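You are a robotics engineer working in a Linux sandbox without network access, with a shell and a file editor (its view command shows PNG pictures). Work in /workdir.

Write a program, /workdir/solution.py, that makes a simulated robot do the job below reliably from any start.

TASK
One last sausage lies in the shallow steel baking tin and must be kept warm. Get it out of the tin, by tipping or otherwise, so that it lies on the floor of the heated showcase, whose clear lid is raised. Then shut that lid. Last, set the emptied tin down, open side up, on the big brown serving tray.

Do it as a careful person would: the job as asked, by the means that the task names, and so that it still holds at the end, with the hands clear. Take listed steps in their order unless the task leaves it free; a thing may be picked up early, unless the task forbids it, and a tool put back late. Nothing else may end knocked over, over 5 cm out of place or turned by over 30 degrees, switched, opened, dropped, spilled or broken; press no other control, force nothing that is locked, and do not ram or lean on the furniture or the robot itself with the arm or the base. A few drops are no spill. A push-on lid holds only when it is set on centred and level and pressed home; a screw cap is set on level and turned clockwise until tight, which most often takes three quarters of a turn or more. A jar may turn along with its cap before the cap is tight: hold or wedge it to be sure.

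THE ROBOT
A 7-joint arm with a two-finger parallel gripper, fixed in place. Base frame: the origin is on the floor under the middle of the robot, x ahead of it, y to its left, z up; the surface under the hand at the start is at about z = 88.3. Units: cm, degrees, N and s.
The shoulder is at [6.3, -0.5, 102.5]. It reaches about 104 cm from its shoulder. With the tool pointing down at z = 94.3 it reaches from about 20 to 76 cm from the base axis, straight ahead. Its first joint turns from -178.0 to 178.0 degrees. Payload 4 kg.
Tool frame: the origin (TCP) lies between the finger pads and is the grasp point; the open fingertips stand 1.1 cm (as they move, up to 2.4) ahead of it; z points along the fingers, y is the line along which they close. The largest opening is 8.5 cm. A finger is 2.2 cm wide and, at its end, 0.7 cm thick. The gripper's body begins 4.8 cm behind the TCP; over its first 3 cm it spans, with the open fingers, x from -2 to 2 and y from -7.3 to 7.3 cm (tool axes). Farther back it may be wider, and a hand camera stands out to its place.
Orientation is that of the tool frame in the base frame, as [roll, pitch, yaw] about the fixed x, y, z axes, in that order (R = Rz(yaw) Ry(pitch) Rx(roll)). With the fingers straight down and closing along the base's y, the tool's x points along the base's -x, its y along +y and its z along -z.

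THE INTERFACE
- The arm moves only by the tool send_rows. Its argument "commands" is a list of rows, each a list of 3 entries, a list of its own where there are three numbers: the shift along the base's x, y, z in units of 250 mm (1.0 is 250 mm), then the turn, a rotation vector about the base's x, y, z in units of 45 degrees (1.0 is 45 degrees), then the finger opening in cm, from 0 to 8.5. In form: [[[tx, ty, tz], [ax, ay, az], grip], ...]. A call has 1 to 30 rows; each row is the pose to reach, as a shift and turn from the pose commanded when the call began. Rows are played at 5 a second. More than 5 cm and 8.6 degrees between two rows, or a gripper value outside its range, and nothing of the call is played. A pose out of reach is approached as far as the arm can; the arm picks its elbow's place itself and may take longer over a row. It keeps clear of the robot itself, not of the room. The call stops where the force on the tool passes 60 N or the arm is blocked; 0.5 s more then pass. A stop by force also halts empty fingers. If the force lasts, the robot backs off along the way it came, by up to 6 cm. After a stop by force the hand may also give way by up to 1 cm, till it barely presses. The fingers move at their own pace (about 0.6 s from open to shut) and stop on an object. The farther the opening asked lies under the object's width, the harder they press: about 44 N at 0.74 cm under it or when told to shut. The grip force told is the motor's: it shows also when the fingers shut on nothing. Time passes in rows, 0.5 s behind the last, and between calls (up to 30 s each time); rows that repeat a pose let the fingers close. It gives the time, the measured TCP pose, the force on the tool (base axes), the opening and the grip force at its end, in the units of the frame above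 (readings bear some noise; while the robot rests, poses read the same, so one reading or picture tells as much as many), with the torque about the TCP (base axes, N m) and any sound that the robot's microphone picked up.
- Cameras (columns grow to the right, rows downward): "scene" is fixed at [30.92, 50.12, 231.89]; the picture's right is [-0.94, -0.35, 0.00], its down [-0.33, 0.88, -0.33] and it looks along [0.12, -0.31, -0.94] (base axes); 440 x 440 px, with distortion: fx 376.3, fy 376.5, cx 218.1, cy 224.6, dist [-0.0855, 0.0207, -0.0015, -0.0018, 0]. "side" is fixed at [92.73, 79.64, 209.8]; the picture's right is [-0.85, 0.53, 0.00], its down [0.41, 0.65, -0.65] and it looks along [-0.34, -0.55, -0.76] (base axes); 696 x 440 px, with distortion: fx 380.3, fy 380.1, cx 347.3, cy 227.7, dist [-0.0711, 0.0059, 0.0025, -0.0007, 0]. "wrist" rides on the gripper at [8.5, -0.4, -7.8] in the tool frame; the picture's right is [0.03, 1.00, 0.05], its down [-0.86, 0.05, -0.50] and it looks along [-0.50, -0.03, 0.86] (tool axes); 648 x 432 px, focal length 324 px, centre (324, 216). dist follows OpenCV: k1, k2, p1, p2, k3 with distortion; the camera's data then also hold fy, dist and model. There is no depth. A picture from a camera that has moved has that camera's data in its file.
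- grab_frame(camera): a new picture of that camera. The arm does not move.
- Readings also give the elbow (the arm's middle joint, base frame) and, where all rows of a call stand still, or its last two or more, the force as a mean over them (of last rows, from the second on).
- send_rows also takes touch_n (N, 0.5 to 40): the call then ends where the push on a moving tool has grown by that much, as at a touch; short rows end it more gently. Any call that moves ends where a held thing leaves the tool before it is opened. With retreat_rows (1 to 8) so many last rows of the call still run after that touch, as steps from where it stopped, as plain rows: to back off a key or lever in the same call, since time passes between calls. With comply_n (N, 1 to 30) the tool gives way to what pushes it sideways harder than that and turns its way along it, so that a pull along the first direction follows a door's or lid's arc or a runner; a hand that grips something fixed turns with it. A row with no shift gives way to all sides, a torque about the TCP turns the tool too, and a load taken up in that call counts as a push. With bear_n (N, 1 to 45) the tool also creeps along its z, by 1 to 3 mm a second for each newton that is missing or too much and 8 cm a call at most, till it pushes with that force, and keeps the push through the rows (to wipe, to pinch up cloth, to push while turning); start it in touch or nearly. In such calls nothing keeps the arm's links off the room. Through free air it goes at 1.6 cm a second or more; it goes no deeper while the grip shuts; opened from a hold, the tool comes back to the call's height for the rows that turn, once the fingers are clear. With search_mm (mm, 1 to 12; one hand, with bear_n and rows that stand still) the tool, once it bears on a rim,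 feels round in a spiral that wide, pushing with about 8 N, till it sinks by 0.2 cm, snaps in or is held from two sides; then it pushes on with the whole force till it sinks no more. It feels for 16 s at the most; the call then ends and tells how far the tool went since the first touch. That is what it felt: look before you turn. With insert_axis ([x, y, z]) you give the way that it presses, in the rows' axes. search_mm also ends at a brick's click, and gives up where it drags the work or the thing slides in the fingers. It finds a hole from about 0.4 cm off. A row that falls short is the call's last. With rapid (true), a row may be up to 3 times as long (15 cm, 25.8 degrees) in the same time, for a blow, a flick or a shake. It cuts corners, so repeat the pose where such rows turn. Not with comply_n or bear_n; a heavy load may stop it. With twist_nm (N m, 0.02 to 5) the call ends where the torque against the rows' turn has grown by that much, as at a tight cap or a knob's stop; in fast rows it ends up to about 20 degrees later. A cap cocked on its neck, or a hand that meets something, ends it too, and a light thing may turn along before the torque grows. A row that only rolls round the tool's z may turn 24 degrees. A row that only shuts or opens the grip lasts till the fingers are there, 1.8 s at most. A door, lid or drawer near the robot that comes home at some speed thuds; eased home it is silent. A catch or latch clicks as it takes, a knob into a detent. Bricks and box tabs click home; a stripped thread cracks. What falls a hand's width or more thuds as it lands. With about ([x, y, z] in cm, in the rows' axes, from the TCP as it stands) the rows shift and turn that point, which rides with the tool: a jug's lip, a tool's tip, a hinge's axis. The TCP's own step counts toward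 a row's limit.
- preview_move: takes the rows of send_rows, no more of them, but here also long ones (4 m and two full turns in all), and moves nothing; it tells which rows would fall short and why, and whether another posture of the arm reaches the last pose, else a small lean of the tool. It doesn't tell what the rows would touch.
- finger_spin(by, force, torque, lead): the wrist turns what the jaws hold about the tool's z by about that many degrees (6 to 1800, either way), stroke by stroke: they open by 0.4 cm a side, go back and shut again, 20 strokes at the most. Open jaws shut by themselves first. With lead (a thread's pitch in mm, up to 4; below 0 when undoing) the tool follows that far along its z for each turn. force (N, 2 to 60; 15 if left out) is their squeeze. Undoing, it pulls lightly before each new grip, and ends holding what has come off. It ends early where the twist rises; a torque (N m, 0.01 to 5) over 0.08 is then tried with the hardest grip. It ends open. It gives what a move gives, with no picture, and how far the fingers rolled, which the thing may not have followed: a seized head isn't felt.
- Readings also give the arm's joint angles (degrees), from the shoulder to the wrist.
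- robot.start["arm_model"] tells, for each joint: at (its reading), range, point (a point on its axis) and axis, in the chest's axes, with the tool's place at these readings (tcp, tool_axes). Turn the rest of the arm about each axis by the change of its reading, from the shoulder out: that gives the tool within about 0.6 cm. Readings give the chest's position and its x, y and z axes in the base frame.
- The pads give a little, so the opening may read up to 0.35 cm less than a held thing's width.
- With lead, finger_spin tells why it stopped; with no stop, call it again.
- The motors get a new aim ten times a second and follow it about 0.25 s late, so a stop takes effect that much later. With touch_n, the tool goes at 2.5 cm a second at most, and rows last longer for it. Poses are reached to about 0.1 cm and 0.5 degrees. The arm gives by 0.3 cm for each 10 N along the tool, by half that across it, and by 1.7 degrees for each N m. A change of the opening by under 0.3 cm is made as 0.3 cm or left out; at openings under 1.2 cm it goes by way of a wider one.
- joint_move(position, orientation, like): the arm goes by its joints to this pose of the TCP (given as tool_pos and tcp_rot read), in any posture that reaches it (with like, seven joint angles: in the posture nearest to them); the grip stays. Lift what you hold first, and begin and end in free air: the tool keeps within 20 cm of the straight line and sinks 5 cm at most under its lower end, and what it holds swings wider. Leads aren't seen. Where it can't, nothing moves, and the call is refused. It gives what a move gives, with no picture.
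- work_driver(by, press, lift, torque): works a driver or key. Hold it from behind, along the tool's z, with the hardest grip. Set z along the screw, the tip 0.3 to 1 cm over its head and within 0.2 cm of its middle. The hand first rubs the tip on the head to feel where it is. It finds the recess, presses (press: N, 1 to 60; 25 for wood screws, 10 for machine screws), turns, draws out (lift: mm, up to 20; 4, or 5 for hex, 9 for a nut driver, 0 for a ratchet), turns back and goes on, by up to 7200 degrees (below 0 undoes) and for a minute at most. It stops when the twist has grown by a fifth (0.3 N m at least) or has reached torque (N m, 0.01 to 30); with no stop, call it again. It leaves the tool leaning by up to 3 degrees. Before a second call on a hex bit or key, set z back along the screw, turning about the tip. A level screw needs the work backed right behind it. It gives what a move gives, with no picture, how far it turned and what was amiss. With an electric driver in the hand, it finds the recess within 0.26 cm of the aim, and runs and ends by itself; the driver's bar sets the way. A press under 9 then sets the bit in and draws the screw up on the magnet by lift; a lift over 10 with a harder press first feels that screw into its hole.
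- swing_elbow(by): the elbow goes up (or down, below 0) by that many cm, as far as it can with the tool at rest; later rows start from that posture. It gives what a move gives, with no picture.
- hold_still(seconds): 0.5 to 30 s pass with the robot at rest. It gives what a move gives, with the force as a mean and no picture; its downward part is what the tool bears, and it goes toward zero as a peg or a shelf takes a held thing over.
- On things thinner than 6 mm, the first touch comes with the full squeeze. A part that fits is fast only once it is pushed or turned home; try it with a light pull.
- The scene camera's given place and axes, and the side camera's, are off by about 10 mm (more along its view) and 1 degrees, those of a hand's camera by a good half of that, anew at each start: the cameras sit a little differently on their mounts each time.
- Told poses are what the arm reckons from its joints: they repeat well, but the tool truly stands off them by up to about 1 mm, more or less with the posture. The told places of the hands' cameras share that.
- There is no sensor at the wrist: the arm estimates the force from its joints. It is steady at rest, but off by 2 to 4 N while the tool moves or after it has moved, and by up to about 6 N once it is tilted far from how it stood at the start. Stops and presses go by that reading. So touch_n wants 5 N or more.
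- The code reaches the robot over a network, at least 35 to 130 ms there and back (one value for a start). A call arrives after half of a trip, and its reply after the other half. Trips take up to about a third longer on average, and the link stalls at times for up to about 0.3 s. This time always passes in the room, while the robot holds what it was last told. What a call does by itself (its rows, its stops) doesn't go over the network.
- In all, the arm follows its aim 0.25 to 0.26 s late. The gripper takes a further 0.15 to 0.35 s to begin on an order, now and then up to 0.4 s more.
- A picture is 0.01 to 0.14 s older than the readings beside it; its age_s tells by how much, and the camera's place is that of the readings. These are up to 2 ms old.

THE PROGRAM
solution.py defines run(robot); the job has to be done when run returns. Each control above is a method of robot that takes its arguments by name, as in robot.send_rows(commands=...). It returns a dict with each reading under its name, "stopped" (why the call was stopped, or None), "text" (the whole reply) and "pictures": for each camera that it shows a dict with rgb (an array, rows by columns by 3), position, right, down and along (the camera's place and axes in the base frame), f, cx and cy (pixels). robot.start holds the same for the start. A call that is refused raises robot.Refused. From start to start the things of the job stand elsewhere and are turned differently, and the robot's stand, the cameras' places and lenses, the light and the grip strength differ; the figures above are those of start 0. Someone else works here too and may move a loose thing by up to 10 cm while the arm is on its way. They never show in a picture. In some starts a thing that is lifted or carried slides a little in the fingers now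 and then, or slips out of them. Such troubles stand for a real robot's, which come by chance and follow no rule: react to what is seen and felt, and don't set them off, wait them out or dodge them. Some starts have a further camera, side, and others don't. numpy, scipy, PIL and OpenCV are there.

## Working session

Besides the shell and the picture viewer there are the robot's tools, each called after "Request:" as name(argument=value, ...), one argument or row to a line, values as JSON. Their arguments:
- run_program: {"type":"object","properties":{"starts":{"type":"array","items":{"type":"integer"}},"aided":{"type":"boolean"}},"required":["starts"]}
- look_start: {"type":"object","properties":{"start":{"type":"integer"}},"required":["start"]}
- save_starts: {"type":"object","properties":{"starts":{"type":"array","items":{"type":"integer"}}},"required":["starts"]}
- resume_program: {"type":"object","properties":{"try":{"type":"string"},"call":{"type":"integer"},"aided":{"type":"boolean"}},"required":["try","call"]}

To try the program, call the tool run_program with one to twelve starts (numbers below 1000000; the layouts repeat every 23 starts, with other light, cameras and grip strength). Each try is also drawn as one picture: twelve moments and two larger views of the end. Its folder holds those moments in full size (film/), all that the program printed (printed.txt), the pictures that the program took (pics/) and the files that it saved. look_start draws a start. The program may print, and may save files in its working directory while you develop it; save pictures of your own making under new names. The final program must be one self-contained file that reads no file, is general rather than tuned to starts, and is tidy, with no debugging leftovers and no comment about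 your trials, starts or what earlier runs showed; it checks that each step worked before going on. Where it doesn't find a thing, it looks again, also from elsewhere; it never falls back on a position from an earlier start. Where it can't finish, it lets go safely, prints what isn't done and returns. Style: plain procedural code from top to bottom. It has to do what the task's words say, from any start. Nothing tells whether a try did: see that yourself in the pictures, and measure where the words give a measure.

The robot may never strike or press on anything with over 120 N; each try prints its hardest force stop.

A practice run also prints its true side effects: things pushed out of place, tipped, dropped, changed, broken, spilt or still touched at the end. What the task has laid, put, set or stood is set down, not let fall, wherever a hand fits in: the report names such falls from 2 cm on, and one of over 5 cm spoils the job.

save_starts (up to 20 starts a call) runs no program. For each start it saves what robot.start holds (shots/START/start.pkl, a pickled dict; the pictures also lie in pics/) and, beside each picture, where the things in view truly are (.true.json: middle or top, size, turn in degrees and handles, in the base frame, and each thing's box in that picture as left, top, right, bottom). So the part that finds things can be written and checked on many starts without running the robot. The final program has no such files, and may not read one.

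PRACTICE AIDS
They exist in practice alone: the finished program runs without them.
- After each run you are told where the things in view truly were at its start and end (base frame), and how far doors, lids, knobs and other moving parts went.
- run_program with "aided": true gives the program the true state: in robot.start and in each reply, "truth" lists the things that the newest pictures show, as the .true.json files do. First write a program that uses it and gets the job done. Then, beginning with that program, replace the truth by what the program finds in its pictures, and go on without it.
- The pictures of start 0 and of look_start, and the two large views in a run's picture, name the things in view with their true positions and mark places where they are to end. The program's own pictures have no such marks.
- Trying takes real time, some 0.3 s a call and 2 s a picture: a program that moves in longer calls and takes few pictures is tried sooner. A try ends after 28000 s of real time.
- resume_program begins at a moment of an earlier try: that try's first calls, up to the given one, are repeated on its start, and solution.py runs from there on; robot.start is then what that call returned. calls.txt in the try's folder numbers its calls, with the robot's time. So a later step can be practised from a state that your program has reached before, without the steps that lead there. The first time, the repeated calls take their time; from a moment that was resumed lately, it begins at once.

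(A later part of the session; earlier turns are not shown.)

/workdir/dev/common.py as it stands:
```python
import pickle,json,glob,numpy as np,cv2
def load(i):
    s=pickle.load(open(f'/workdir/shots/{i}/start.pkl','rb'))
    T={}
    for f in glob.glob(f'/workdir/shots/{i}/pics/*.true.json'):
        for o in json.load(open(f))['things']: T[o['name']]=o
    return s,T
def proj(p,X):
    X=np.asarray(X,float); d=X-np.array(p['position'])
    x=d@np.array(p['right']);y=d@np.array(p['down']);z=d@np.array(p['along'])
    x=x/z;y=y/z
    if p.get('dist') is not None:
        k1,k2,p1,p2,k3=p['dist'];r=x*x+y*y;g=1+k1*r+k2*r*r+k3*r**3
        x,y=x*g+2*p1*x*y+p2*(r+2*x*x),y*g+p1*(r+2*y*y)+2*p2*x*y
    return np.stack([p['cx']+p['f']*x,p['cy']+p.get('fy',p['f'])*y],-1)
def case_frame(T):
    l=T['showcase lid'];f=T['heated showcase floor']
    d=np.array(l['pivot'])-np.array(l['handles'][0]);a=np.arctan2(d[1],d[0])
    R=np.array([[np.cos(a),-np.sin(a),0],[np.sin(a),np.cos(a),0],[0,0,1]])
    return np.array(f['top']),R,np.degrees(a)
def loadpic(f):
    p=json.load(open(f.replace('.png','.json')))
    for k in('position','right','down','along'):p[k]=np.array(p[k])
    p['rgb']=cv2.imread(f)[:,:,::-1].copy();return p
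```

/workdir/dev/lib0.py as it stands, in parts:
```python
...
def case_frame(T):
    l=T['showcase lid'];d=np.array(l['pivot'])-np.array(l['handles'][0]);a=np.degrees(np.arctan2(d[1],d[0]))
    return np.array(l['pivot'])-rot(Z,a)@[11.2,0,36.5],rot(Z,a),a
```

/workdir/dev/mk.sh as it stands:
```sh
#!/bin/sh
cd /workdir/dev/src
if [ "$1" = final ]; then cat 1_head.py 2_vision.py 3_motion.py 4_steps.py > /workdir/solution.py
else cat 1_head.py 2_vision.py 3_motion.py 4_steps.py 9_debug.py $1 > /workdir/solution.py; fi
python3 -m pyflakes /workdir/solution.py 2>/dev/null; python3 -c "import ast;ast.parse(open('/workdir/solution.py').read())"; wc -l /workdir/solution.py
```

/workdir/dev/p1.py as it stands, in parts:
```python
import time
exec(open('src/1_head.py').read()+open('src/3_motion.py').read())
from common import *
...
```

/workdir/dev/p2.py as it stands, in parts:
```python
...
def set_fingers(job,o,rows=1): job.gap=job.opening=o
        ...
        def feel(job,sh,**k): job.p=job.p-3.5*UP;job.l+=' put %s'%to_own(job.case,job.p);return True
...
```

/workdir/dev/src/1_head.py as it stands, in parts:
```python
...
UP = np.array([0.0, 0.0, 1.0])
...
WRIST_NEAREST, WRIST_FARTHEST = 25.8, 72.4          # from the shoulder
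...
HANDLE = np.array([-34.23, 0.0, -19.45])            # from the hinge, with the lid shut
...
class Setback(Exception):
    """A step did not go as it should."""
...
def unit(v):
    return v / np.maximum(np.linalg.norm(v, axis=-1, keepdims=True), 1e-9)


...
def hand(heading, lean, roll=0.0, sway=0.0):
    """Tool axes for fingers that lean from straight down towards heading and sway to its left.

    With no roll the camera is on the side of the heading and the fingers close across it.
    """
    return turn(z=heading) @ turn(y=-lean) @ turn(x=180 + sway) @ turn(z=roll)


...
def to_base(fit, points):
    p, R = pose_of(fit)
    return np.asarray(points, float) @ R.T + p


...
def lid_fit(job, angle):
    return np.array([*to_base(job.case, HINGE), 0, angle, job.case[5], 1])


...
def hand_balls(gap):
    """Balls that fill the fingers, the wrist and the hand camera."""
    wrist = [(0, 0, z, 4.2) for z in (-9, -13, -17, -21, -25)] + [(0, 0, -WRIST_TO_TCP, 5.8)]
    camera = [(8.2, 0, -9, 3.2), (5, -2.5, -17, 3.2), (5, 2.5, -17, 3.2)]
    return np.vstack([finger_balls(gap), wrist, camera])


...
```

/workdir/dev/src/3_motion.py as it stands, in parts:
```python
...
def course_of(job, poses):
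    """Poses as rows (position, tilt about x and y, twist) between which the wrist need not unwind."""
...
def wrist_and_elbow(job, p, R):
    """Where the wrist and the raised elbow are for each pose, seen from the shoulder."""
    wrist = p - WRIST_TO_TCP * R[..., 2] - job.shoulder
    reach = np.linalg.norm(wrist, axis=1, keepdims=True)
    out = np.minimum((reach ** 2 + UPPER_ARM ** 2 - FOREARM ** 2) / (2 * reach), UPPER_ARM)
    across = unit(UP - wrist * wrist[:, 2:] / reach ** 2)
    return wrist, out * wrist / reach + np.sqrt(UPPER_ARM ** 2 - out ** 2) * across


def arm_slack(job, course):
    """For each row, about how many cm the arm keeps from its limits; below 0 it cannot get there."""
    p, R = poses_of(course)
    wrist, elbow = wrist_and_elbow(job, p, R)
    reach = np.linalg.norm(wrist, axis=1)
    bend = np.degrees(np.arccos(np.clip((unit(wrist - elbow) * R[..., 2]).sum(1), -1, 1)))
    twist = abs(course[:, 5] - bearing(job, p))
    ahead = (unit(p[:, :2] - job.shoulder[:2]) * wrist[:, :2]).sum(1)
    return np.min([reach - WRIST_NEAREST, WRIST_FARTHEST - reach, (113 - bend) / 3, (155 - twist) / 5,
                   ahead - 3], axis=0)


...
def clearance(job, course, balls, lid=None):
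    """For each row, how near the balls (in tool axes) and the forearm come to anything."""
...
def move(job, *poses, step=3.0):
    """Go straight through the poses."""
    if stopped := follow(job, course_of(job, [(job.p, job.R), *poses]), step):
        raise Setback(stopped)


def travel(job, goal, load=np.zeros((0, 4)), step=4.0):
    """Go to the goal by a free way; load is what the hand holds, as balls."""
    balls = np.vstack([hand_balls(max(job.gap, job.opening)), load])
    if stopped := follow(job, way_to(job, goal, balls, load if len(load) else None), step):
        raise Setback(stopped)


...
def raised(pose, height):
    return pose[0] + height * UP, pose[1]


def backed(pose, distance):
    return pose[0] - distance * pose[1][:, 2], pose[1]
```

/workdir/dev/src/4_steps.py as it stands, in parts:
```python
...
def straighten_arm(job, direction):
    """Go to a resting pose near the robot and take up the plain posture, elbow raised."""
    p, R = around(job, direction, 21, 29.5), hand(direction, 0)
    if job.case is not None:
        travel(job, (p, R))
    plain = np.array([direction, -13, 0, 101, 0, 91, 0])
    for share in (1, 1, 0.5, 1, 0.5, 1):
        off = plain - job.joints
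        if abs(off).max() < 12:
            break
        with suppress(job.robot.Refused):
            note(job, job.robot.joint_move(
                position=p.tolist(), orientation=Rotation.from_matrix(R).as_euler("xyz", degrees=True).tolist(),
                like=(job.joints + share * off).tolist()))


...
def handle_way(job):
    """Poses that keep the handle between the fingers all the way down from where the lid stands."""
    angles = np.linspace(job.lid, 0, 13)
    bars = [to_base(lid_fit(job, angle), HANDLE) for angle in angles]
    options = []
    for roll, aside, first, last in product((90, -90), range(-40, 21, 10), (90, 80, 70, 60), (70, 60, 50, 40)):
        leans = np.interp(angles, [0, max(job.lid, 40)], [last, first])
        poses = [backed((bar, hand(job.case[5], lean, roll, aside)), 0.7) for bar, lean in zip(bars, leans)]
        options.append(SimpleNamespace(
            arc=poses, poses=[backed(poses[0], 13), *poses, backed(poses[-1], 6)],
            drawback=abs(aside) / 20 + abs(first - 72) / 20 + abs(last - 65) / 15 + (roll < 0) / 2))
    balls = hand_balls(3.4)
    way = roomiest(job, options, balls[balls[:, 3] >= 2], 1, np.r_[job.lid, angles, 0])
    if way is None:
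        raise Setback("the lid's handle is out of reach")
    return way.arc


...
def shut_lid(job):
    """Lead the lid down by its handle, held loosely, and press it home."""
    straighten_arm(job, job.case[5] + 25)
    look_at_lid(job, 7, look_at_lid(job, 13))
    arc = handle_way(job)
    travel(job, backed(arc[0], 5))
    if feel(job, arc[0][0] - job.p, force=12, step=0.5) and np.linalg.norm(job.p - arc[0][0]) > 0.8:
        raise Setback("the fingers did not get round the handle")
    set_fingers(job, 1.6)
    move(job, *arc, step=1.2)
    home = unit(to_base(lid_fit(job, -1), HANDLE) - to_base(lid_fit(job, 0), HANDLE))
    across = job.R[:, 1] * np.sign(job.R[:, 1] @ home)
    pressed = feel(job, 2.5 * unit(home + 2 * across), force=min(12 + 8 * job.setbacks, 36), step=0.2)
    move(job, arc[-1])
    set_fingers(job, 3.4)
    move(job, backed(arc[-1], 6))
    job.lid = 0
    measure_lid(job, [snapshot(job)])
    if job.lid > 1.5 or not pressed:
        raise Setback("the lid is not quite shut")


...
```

View /workdir/dev/out/m.png

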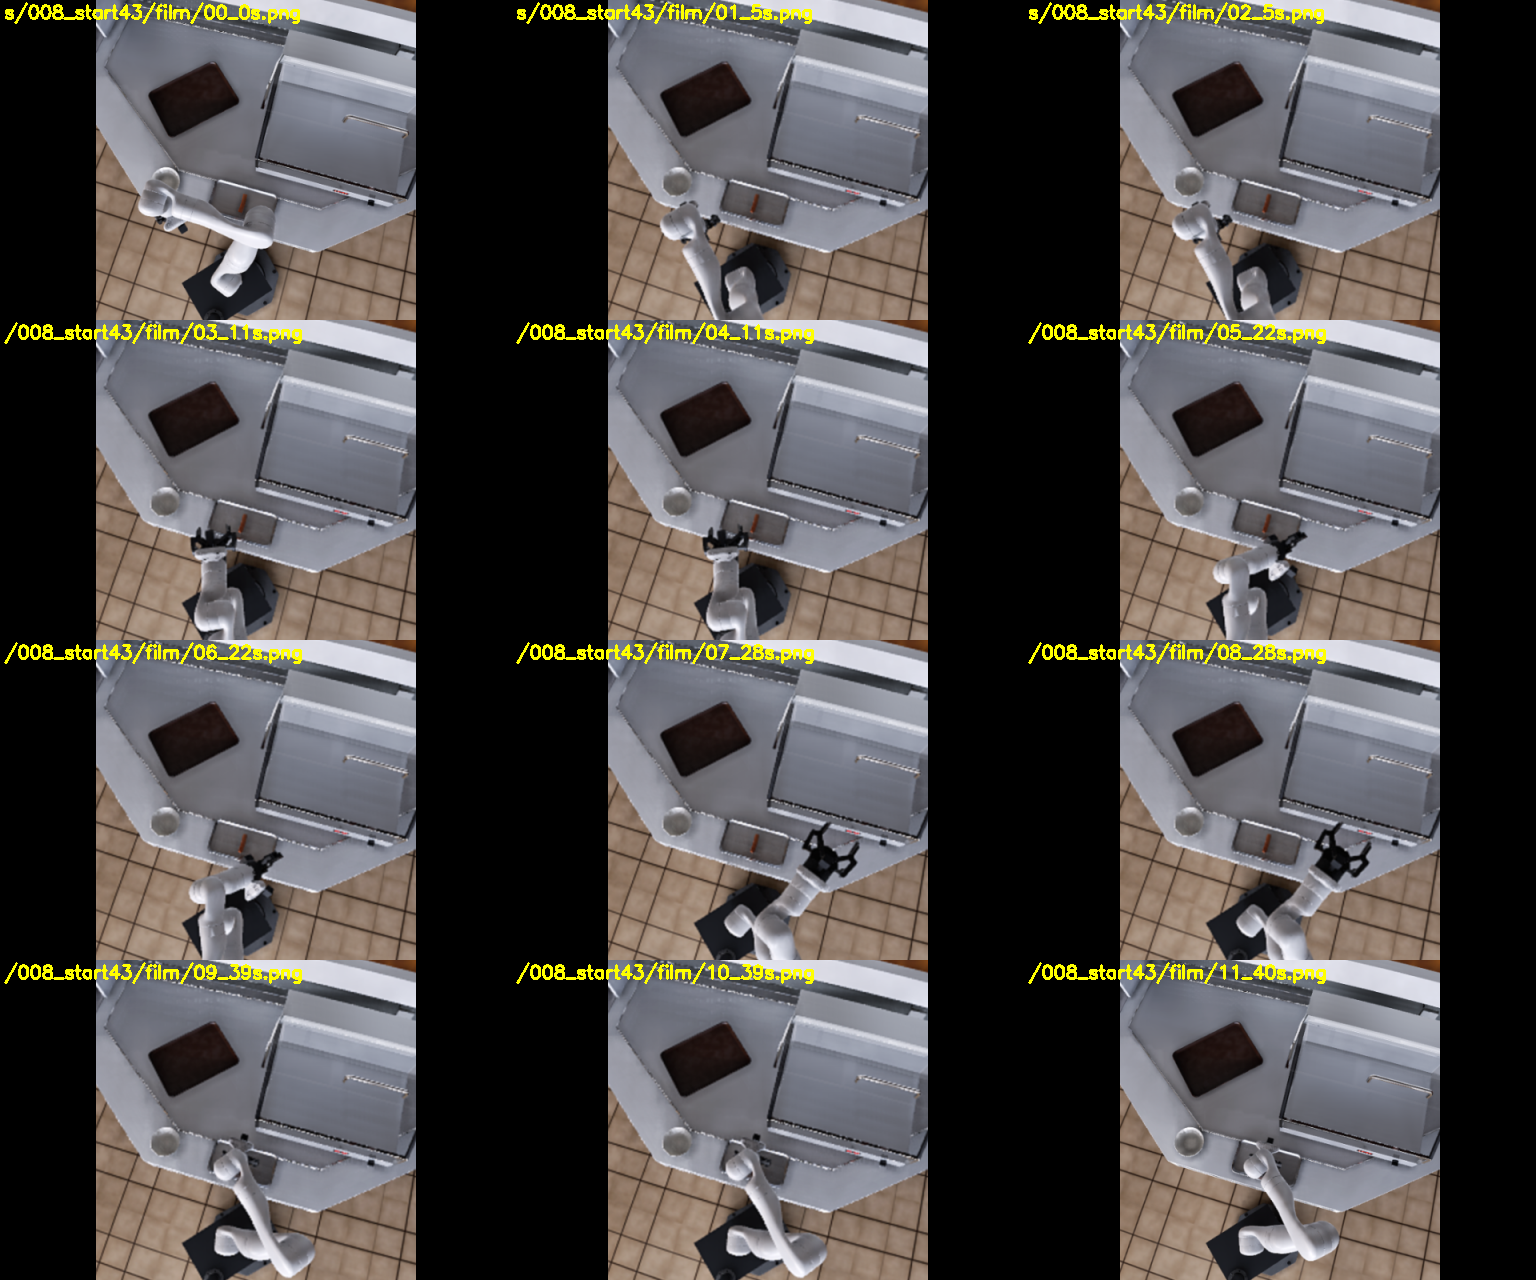

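```bash
cd /workdir/dev && python3 - <<'E'
m=open('src/3_motion.py').read()
m=m.replace("""    across = unit(UP - wrist * wrist[:, 2:] / reach ** 2)
""","""    up_and_back = UP - unit((p - job.shoulder) * (1 - UP))
    across = unit(np.cross(np.cross(wrist, up_and_back), wrist))
""")
m=m.replace("""    ahead = (unit(p[:, :2] - job.shoulder[:2]) * wrist[:, :2]).sum(1)
    return np.min([reach - WRIST_NEAREST, WRIST_FARTHEST - reach, (113 - bend) / 3, (155 - twist) / 5,
                   ahead - 3], axis=0)""","""    return np.min([reach - WRIST_NEAREST, WRIST_FARTHEST - reach, (113 - bend) / 3, (155 - twist) / 5], axis=0)""")
open('src/3_motion.py','w').write(m)
s=open('src/4_steps.py').read()
s=s.replace("[direction, -13, 0, 101, 0, 91, 0]","[direction, -13, 0, 93, 0, 100, 0]")
open('src/4_steps.py','w').write(s)
E
cat > p3.py <<'E'
import sys
sys.argv=sys.argv[:1]
exec(open('p2.py').read())
for i in (1,2,16,19):
    s,T=load(i);o,C,a=case_frame(T)
    job=SimpleNamespace(case=np.array([*o,0,0,a,1]),counter=o[2]-8.5,shoulder=np.array([6,0,102.5]),lid=72,setbacks=0,bowl=None)
    balls=hand_balls(3.4);balls=balls[balls[:,3]>=2]
    for ang,back in((72,13),(72,0),(55,13),(0,0),(0,6)):
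      for aside in(0,-30):
        c=course_of(job,[backed((to_base(lid_fit(job,ang),HANDLE),hand(a,l,90,aside)),.7+back) for l in(110,100,90,80,70,60,50,40)])
        print(i,ang,back,aside,arm_slack(job,c),clearance(job,c,balls,ang))
E
python3 p3.py
```

```text
1 72 13 0 [ 18.5  18.6  12.5   5.   -2.3  -9.3 -15.9 -22. ] [10.7 11.1 11.6 12.2 12.8 13.5 14.2 14.4]
1 72 13 -30 [  7.7   9.1  10.2   7.4   0.8  -5.6 -11.6 -17.1] [ 8.5  8.9  9.4 10.  10.6 11.3 11.9 12.2]
1 72 0 0 [ 17.1  16.6  11.5   6.2   0.8  -4.4  -9.5 -14.1] [-1.5 -1.8 -1.4 -0.8 -0.1  0.6  1.2  1.6]
1 72 0 -30 [  8.6   9.9  11.    7.9   3.1  -1.6  -6.1 -10.4] [-1.7 -2.1 -1.9 -1.2 -0.5  0.1  0.7  1.2]
1 55 13 0 [ 11.   17.8  15.9  12.6   6.9   0.2  -6.  -11.8] [11.4 12.  12.6 13.3 14.  14.4 14.4 14.4]
1 55 13 -30 [ 8.5  9.8 11.  11.9 10.7  4.6 -3.1 -6.5] [ 9.2  9.8 10.4 11.1 11.8 12.2 12.2 12.2]
1 0 0 0 [-8.1 -7.6 -5.2 -1.5  2.9  7.6 12.5 17.2] [1.7 2.  2.2 2.2 2.2 2.2 2.2 2.2]
1 0 0 -30 [-13.5 -12.9 -10.1  -6.1  -1.5   3.3   8.1  12.7] [-0.7 -2.  -0.1  1.9  1.9  1.9  1.9  1.9]
1 0 6 0 [-9.9 -9.2 -6.2 -1.7  3.5  9.  14.5 18. ] [3.1 2.9 2.9 6.5 7.6 7.6 7.6 7.6]
1 0 6 -30 [-17.9 -16.9 -12.6  -7.2  -1.6   4.    9.5  14.8] [-5.  -5.7 -0.1  5.6  6.4  6.4  6.4  6.4]
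2 72 13 0 [ 17.8  12.3   6.   -0.8  -7.7 -14.6 -21.2 -27.4] [10.7 11.1 11.6 12.2 12.8 13.5 14.2 14.4]
2 72 13 -30 [ 11.3  12.6  13.1   6.6  -0.1  -6.6 -12.9 -18.8] [ 8.5  8.9  9.4 10.  10.6 11.3 11.9 12.2]
2 72 0 0 [ 10.9   7.3   3.1  -1.6  -6.5 -11.5 -16.4 -21.1] [-1.5 -1.8 -1.4 -0.8 -0.1  0.6  1.2  1.6]
2 72 0 -30 [ 11.2  11.8   7.9   3.5  -1.1  -5.7 -10.3 -14.6] [-1.7 -2.1 -1.9 -1.2 -0.5  0.1  0.7  1.2]
2 55 13 0 [ 14.8  16.1  14.5   8.1   1.5  -5.  -11.3 -17.2] [11.4 12.  12.6 13.3 14.  14.4 14.4 14.4]
2 55 13 -30 [11.1 13.5 14.6 15.6 10.5  4.1 -2.  -7.8] [ 9.2  9.8 10.4 11.1 11.8 12.2 12.2 12.2]
2 0 0 0 [10.5 12.7 13.5 15.5 18.4 20.2 20.2 16.4] [1.7 2.  2.2 2.2 2.2 2.2 2.2 2.2]
2 0 0 -30 [ 3.1  2.7  3.7  5.9  9.1 13.  17.2 17.9] [1.2 1.6 1.8 1.9 1.9 1.9 1.9 1.9]
2 0 6 0 [10.8 10.4 11.5 13.9 17.5 20.8 20.1 15.2] [6.8 7.6 7.6 7.6 7.6 7.6 7.6 7.6]
2 0 6 -30 [-2.6 -3.2 -1.7  1.5  5.8 10.7 16.  17.8] [6.3 6.4 6.4 6.4 6.4 6.4 6.4 6.4]
16 72 13 0 [  5.4   0.5  -5.1 -11.1 -17.2 -23.3 -29.2 -34.8] [10.7 11.1 11.6 12.2 12.8 13.5 14.2 14.4]
16 72 13 -30 [ 14.8  12.8   7.    0.9  -5.3 -11.4 -17.2 -22.6] [ 8.5  8.9  9.4 10.  10.6 11.3 11.9 12.2]
16 72 0 0 [  0.5  -2.8  -6.7 -10.9 -15.3 -19.7 -24.1 -28.3] [-1.5 -1.8 -1.4 -0.8 -0.1  0.6  1.2  1.6]
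16 72 0 -30 [  8.4   5.2   1.5  -2.5  -6.8 -11.1 -15.2 -19.2] [-1.7 -2.1 -1.9 -1.2 -0.5  0.1  0.7  1.2]
16 55 13 0 [ 10.9   6.9   1.8  -3.7  -9.3 -15.  -20.4 -25.6] [11.4 12.  12.6 13.3 14.  14.4 14.4 14.4]
16 55 13 -30 [ 15.8  17.2  16.   10.1   4.2  -1.6  -7.1 -12.3] [ 9.2  9.8 10.4 11.1 11.8 12.2 12.2 12.2]
16 0 0 0 [11.  13.9 16.3 17.  14.8 12.1  9.   5.8] [1.7 2.  2.2 2.2 2.2 2.2 2.2 2.2]
16 0 0 -30 [10.3 13.6 14.6 16.4 18.9 19.6 20.3 18. ] [1.2 1.6 1.8 1.9 1.9 1.9 1.9 1.9]
16 0 6 0 [10.3 12.9 15.  16.3 14.9 11.7  8.1  4.3] [6.8 7.6 7.6 7.6 7.6 7.6 7.6 7.6]
16 0 6 -30 [ 8.6  8.9 10.2 12.6 15.8 19.6 20.5 18.7] [6.3 6.4 6.4 6.4 6.4 6.4 6.4 6.4]
19 72 13 0 [ 16.3  16.3  14.4   6.7  -0.8  -8.  -14.9 -21.2] [10.7 11.1 11.6 12.2 12.8 13.5 14.2 14.4]
19 72 13 -30 [  5.6   6.9   8.    6.8   0.2  -6.1 -12.2 -17.8] [ 8.5  8.9  9.4 10.  10.6 11.3 11.9 12.2]
19 72 0 0 [ 15.4  15.4  12.6   7.2   1.8  -3.6  -8.8 -13.6] [-1.5 -1.8 -1.4 -0.8 -0.1  0.6  1.2  1.6]
19 72 0 -30 [  7.    8.3   9.3   7.3   2.6  -2.2  -6.7 -11. ] [-1.7 -2.1 -1.9 -1.2 -0.5  0.1  0.7  1.2]
19 55 13 0 [  7.9  15.3  17.1  16.1   8.8   1.9  -4.6 -10.6] [11.4 12.  12.6 13.3 14.  14.4 14.4 14.4]
19 55 13 -30 [ 5.8  7.1  8.2  9.1  9.9  4.1 -3.2 -7.1] [ 9.2  9.8 10.4 11.1 11.8 12.2 12.2 12.2]
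19 0 0 0 [-10.9 -10.8  -8.3  -4.1   0.8   6.   11.2  15.7] [1.7 1.1 0.7 2.2 2.2 2.2 2.2 2.2]
19 0 0 -30 [-9.3 -9.3 -7.2 -3.8  0.5  5.1  9.8 13.4] [1.2 1.6 1.8 1.9 1.9 1.9 1.9 1.9]
19 0 6 0 [-14.4 -14.3 -10.6  -5.2   0.8   6.9  12.9  16. ] [-1.5 -2.2 -0.7  5.8  7.6  7.6  7.6  7.6]
19 0 6 -30 [-12.1 -12.   -9.2  -4.8   0.4   5.8  11.2  12.7] [ 0.9 -0.1 -0.5  5.   6.4  6.4  6.4  6.4]
```

```bash
cd /workdir/dev && python3 - <<'E'
s=open('src/4_steps.py').read()
s=s.replace("(90, 80, 70, 60), (70","(100, 90, 80, 70, 60), (70")
s=s.replace("balls[balls[:, 3] >= 2], 1,","balls[balls[:, 3] > 2], 0.5,")
s=s.replace("""    travel(job, backed(arc[0], 5))
    if feel(job, arc[0][0] - job.p, force=12, step=0.5) and np.linalg.norm(job.p - arc[0][0]) > 0.8:
        raise Setback("the fingers did not get round the handle")
    set_fingers(job, 1.6)
    move(job, *arc, step=1.2)
""","""    round_bar = raised(arc[0], 0.5)
    travel(job, backed(round_bar, 5))
    if feel(job, round_bar[0] - job.p, force=12, step=0.5) and np.linalg.norm(job.p - round_bar[0]) > 0.8:
        raise Setback("the fingers did not get round the handle")
    set_fingers(job, 2.2)
    job.opening = 1.6
    move(job, arc[0])
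    move(job, *arc, step=1.2)
""")
open('src/4_steps.py','w').write(s)
E
export OMP_NUM_THREADS=1; (python3 p2.py $(seq 0 11) > out/a.txt 2>&1 & python3 p2.py $(seq 12 22) > out/b.txt 2>&1; wait); cat out/a.txt out/b.txt
```

```text
0 saus 15 0 put [-6.6 10.   2.9] view [-15.   10.8  20.3] lid [ 0.9 -0.  -0.3] [ 0.9 -0.  -0.3] tin (0, 20, 90, -10) 4s
1 saus 15 0 put [-6.6 10.   2.9] view [-15.   10.9  20.3] lid [ 0.9 -0.  -0.3] [ 0.9 -0.  -0.5] tin (0, 20, -90, 0) 2s
2 saus 15 0 put [-6.6 10.   2.9] view [-9.3 11.2 16. ] lid [ 1.  -0.2 -0.2] [ 0.9 -0.2 -0.5] tin (0, 12, -90, -20) 3s
3 saus 15 0 put [-6.6 10.   2.9] view [-9.4 10.7 16. ] lid [ 1.  -0.  -0.2] [ 0.9 -0.  -0.5] tin (0, 12, 90, 20) 3s
4 saus 15 0 put [-6.6  0.   2.9] view [-15.   -1.2  20.3] lid [ 0.9 -0.  -0.3] [ 0.9 -0.  -0.3] tin (0, 20, 90, -10) 3s
5 saus 20 0 put [-6.8 10.   2.9] view [-9.2 11.5 16. ] lid [ 1.  -0.  -0.2] [ 0.9 -0.  -0.5] tin (0, 12, 90, -10) [slack -0.4 <module>] 3s
6 saus 10 0 put [-6.4 10.   2.8] view [-9.1 11.5 16. ] lid [ 1. -0. -0.] [ 0.9 -0.  -0.5] tin (180, 20, 90, 20) 3s
7 saus 20 0 put [-6.8 10.   2.9] view [-15.   11.3  20.3] lid [ 0.9 -0.  -0.3] [ 0.9 -0.  -0.3] tin (0, 12, -90, 10) [slack -0.5 <module>] [slack -0.6 <module>] 3s
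8 saus 15 0 put [-6.6  5.   2.9] view [-15.    3.7  20.3] lid [ 0.9 -0.  -0.3] [ 0.9 -0.  -0.3] tin (0, 20, -90, -20) 3s
9 saus 15 0 put [-6.6 10.   2.9] view [-14.8  12.1  20.3] lid [ 0.9 -0.  -0.3] [ 0.9 -0.  -0.3] tin (0, 20, -90, 0) 3s
10 saus 15 0 put [-6.6 10.   2.9] view [-9.5 10.4 16. ] lid [ 0.9 -0.2 -0.3] [ 0.9 -0.2 -0.5] tin (0, 12, 90, 0) 2s
11 saus 15 0 put [-6.6 10.   2.9] view [-9.5 10.3 16. ] lid [ 0.9 -0.  -0.3] [ 0.9 -0.  -0.3] tin (0, 20, -90, 10) 3s
12 saus 15 0 put [-6.6 10.   2.9] view [-14.9  11.6  20.3] lid [ 0.9 -0.  -0.3] [ 0.9 -0.  -0.3] tin (0, 12, -90, -10) 4s
13 saus 15 0 put [-6.6 10.   2.9] view [-14.7  12.5  20.3] lid [ 0.9 -0.2 -0.3] [ 0.9 -0.2 -0.3] tin (180, 20, -90, 10) 3s
14 saus 15 0 put [-9.6 10.   2.9] view [-12.3  11.2  16. ] lid [ 1. -0. -0.] [ 0.9 -0.  -0.5] tin (0, 12, 90, -10) 3s
15 saus 15 0 put [-6.6 10.   2.9] view [-9.4 10.7 16. ] lid [ 0.9 -0.2 -0.3] [ 0.9 -0.2 -0.5] tin (0, 20, 90, -30) 3s
16 saus 15 0 put [-6.6 15.2  2.9] view [-9.  16.8 16. ] lid [ 1.  -0.2 -0. ] [ 0.9 -0.2 -0.5] tin (0, 5, 90, -10) 4s
17 saus 15 0 put [-6.6 15.   2.9] view [-15.1  15.   20.3] lid [ 1.  -0.2 -0.2] [ 0.9 -0.2 -0.5] tin (180, 20, 90, -10) 4s
18 saus 15 0 put [-9.6 15.   2.9] view [-12.4  15.9  16. ] lid [ 1.  -0.2 -0.2] [ 0.9 -0.2 -0.5] tin (0, 20, 90, -20) 4s
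19 saus 15 0 put [-6.6 10.   2.9] view [-9.5 10.  16. ] lid [ 0.9 -0.  -0.3] [ 0.9 -0.  -0.5] tin (180, 20, 90, 30) 3s
20 saus 15 0 put [-6.6 10.   2.9] view [-9.4 11.  16. ] lid [ 1.  -0.2 -0.2] [ 0.9 -0.2 -0.5] tin (0, 12, 90, -10) 3s
21 saus 15 0 put [-6.6 10.   2.9] view [-9.4 10.9 16. ] lid [ 1.  -0.  -0.2] [ 0.9 -0.  -0.5] tin (0, 12, 90, -10) 3s
22 saus 25 0 put [-7. 10.  3.] view [-14.8  12.1  20.3] lid [ 0.9 -0.  -0.3] [ 0.9 -0.  -0.3] tin (0, 12, 90, 0) 3s
```

```bash
cd /workdir/dev && ./mk.sh
```

```text
1101 /workdir/solution.py
```

Request:
run_program(
  starts=[0,24,28,38,39,42],
  aided=true,
)

```text
start 0: the program ran to its end; ended at 205 s after 88 calls; force stops 0; side effects: none; picture: runs/010_start0/film.png
truly, at the start (base frame, cm): sausage middle [37.2, 20.6, 89.9], turned -89.0 degrees; heated showcase floor top [74.9, -14.5, 97.0], turned -89.0 degrees; showcase lid middle [69.5, -14.6, 142.6], turned to 51.6 degrees (shut 0.0, open 72.0); baking tray middle [37.2, 20.8, 89.1], turned -89.0 degrees; serving tray middle [69.7, 52.1, 89.5], turned 178.0 degrees
truly, at the end (base frame, cm): sausage middle [68.1, -4.4, 98.2], turned -89.0 degrees; heated showcase floor top [74.9, -14.5, 97.0], turned -89.0 degrees; showcase lid middle [68.6, -14.6, 126.2], turned to -0.0 degrees (shut 0.0, open 72.0); baking tray middle [70.7, 52.2, 89.6], turned -13.0 degrees; serving tray middle [69.7, 52.1, 89.5], turned 178.0 degrees
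truly, parts that move: showcase lid turns from 0 (shut) to 72 (open) degrees: 51.6 at the start, -0 to 51.6 on the way, -0 at the end; showcase heat dial turns from 0 (shut) to 180 (open) degrees: 0 at the start, 0 to 0 on the way, 0 at the end
The job is done.

start 24: the program ran to its end; ended at 226 s after 118 calls; force stops 0; side effects: none; picture: runs/010_start24/film.png
truly, at the start (base frame, cm): sausage middle [30.2, 20.6, 90.1], turned -91.0 degrees; heated showcase floor top [66.6, -16.8, 97.3], turned -91.0 degrees; showcase lid middle [62.8, -16.7, 145.3], turned to 60.5 degrees (shut 0.0, open 72.0); baking tray middle [30.2, 20.8, 89.4], turned -91.0 degrees; serving tray middle [63.2, 61.6, 89.7], turned 151.0 degrees; breakfast plate middle [33.3, -3.8, 76.9], turned -114.0 degrees; breakfast plate middle [33.4, -3.8, 76.1], turned 81.0 degrees; breakfast plate middle [33.3, -3.8, 75.3], turned -25.0 degrees; breakfast plate middle [32.4, 18.8, 77.8], turned -38.0 degrees; breakfast plate middle [33.4, -3.8, 74.5], turned 149.0 degrees; breakfast plate middle [32.4, 18.8, 76.9], turned 42.0 degrees; breakfast plate middle [32.5, 18.7, 76.1], turned -97.0 degrees; breakfast plate middle [32.5, 18.8, 75.3], turned 49.0 degrees; breakfast plate middle [32.5, 18.7, 74.5], turned 25.0 degrees
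truly, at the end (base frame, cm): sausage middle [61.1, -7.0, 98.3], turned 89.0 degrees; heated showcase floor top [66.6, -16.8, 97.3], turned -91.0 degrees; showcase lid middle [60.4, -16.7, 126.4], turned to -0.0 degrees (shut 0.0, open 72.0); baking tray middle [35.2, 16.1, 89.4], turned -91.0 degrees; serving tray middle [63.2, 61.6, 89.7], turned 151.0 degrees; breakfast plate middle [32.4, 18.8, 77.8], turned -38.0 degrees; breakfast plate middle [32.4, 18.8, 76.9], turned 42.0 degrees; breakfast plate middle [32.5, 18.7, 76.1], turned -97.0 degrees; breakfast plate middle [32.5, 18.8, 75.3], turned 49.0 degrees; breakfast plate middle [32.5, 18.7, 74.5], turned 25.0 degrees; breakfast plate middle [33.3, -3.8, 76.9], turned -114.0 degrees; breakfast plate middle [33.4, -3.8, 76.1], turned 81.0 degrees; breakfast plate middle [33.3, -3.8, 75.3], turned -25.0 degrees; breakfast plate middle [33.4, -3.8, 74.5], turned 149.0 degrees; bread plate middle [29.5, 49.3, 77.8], turned -72.0 degrees; cereal bowl middle [26.3, 55.6, 91.3], turned -120.0 degrees
truly, parts that move: showcase lid turns from 0 (shut) to 72 (open) degrees: 60.5 at the start, -0 to 60.5 on the way, -0 at the end; showcase heat dial turns from 0 (shut) to 180 (open) degrees: 0 at the start, 0 to 0 on the way, 0 at the end
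put_tin_on_tray: stopped in row 7: the held thing left the tool; the commanded pose is now the measured one
put_tin_on_tray: the arm fell short
put_tin_on_tray: the arm fell short
put_tin_on_tray: the arm fell short
put_tin_on_tray: the arm fell short
put_tin_on_tray: the arm fell short
put_tin_on_tray: the arm fell short
withdraw: the arm fell short
withdraw: the arm fell short
withdraw: the arm fell short
withdraw: the arm fell short
withdraw: the arm fell short
withdraw: the arm fell short
withdraw: the arm fell short
Not done: setting the tin on the serving tray.

start 28: the program ran to its end; ended at 209 s after 90 calls; force stops 0; side effects: none; picture: runs/010_start28/film.png
truly, at the start (base frame, cm): sausage middle [38.1, -7.2, 89.4], turned -88.0 degrees; heated showcase floor top [69.7, -35.1, 96.5], turned -88.0 degrees; showcase lid middle [66.1, -35.2, 144.8], turned to 61.3 degrees (shut 0.0, open 72.0); baking tray middle [38.1, -7.0, 88.7], turned -88.0 degrees; serving tray middle [85.6, 28.5, 89.0], turned -25.0 degrees; cereal bowl middle [30.9, 22.8, 90.6], turned -51.0 degrees
truly, at the end (base frame, cm): sausage middle [63.4, -25.2, 97.4], turned -87.0 degrees; heated showcase floor top [69.7, -35.1, 96.5], turned -88.0 degrees; showcase lid middle [63.5, -35.3, 125.7], turned to -0.0 degrees (shut 0.0, open 72.0); baking tray middle [86.0, 28.6, 89.1], turned -25.0 degrees; serving tray middle [85.6, 28.5, 89.0], turned -25.0 degrees; cereal bowl middle [30.9, 22.8, 90.6], turned -51.0 degrees
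truly, parts that move: showcase lid turns from 0 (shut) to 72 (open) degrees: 61.3 at the start, -0 to 61.3 on the way, -0 at the end; showcase heat dial turns from 0 (shut) to 180 (open) degrees: 0 at the start, 0 to 0 on the way, 0 at the end
The job is done.

start 38: the program ran to its end; ended at 232 s after 105 calls; force stops 0; side effects: none; picture: runs/010_start38/film.png
truly, at the start (base frame, cm): sausage middle [42.0, 6.7, 89.9], turned -88.0 degrees; heated showcase floor top [75.9, -21.1, 97.0], turned -88.0 degrees; showcase lid middle [72.3, -21.2, 145.2], turned to 61.1 degrees (shut 0.0, open 72.0); baking tray middle [42.0, 7.0, 89.1], turned -88.0 degrees; serving tray middle [80.8, 43.8, 89.4], turned -174.0 degrees
truly, at the end (base frame, cm): sausage middle [69.7, -11.2, 98.1], turned -87.0 degrees; heated showcase floor top [75.9, -21.1, 97.0], turned -88.0 degrees; showcase lid middle [69.7, -21.3, 126.1], turned to -0.0 degrees (shut 0.0, open 72.0); baking tray middle [81.1, 44.1, 89.6], turned 5.0 degrees; serving tray middle [80.8, 43.8, 89.4], turned -174.0 degrees; cereal bowl middle [43.4, 40.0, 91.2], turned -138.0 degrees
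truly, parts that move: showcase lid turns from 0 (shut) to 72 (open) degrees: 61.1 at the start, -0 to 61.1 on the way, -0 at the end; showcase heat dial turns from 0 (shut) to 180 (open) degrees: 0 at the start, 0 to 0 on the way, 0 at the end
put_tin_on_tray: stopped in row 7: the held thing left the tool; the commanded pose is now the measured one
The job is done.

start 39: the program ran to its end; ended at 315 s after 144 calls; force stops 0; side effects: bowl was pushed out of place; picture: runs/010_start39/film.png
truly, at the start (base frame, cm): sausage middle [17.3, -31.7, 90.3], turned -129.0 degrees; heated showcase floor top [25.4, -80.9, 97.5], turned -129.0 degrees; showcase lid middle [22.5, -78.5, 145.6], turned to 60.6 degrees (shut 0.0, open 72.0); baking tray middle [17.4, -31.5, 89.7], turned -129.0 degrees; serving tray middle [71.1, -43.4, 90.0], turned -57.0 degrees; cereal bowl middle [37.2, -11.1, 91.6], turned -84.0 degrees; bread plate middle [37.6, -5.8, 75.5], turned 53.0 degrees; bread plate middle [37.6, -5.8, 74.7], turned 33.0 degrees
truly, at the end (base frame, cm): sausage middle [30.0, -65.4, 98.5], turned -142.0 degrees; heated showcase floor top [25.4, -80.9, 97.5], turned -129.0 degrees; showcase lid middle [20.6, -77.0, 126.7], turned to -0.0 degrees (shut 0.0, open 72.0); baking tray middle [71.6, -43.7, 90.2], turned 113.0 degrees; serving tray middle [71.1, -43.4, 90.0], turned -57.0 degrees; cereal bowl middle [41.5, -7.0, 91.6], turned -87.0 degrees; bread plate middle [37.6, -5.8, 75.5], turned 53.0 degrees; bread plate middle [37.6, -5.8, 74.7], turned 33.0 degrees
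truly, parts that move: showcase lid turns from 0 (shut) to 72 (open) degrees: 60.6 at the start, -0 to 60.6 on the way, -0 at the end; showcase heat dial turns from 0 (shut) to 180 (open) degrees: 0 at the start, 0 to 0 on the way, 0 at the end
shut_lid: the lid is not quite shut
shut_lid: the lid is not quite shut
put_tin_on_tray: stopped in row 8: the held thing left the tool; the commanded pose is now the measured one
The job is done.

start 42: the program ran to its end; ended at 267 s after 120 calls; force stops 0; side effects: none; picture: runs/010_start42/film.png
truly, at the start (base frame, cm): sausage middle [33.4, 23.3, 89.7], turned -91.0 degrees; heated showcase floor top [69.9, -10.8, 96.7], turned -91.0 degrees; showcase lid middle [66.7, -10.7, 145.5], turned to 63.1 degrees (shut 0.0, open 72.0); baking tray middle [33.4, 23.5, 88.9], turned -91.0 degrees; serving tray middle [77.4, 64.9, 89.3], turned 93.0 degrees
truly, at the end (base frame, cm): sausage middle [64.2, -0.7, 97.9], turned 90.0 degrees; heated showcase floor top [69.9, -10.8, 96.7], turned -91.0 degrees; showcase lid middle [63.7, -10.7, 125.9], turned to -0.0 degrees (shut 0.0, open 72.0); baking tray middle [77.2, 63.9, 89.4], turned 94.0 degrees; serving tray middle [77.4, 64.9, 89.3], turned 93.0 degrees
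truly, parts that move: showcase lid turns from 0 (shut) to 72 (open) degrees: 63.1 at the start, -0 to 63.1 on the way, -0 at the end; showcase heat dial turns from 0 (shut) to 180 (open) degrees: 0 at the start, 0 to 0 on the way, 0 at the end
shut_lid: the lid is not quite shut
put_tin_on_tray: the fingers missed the tin's wall
The job is done.
```

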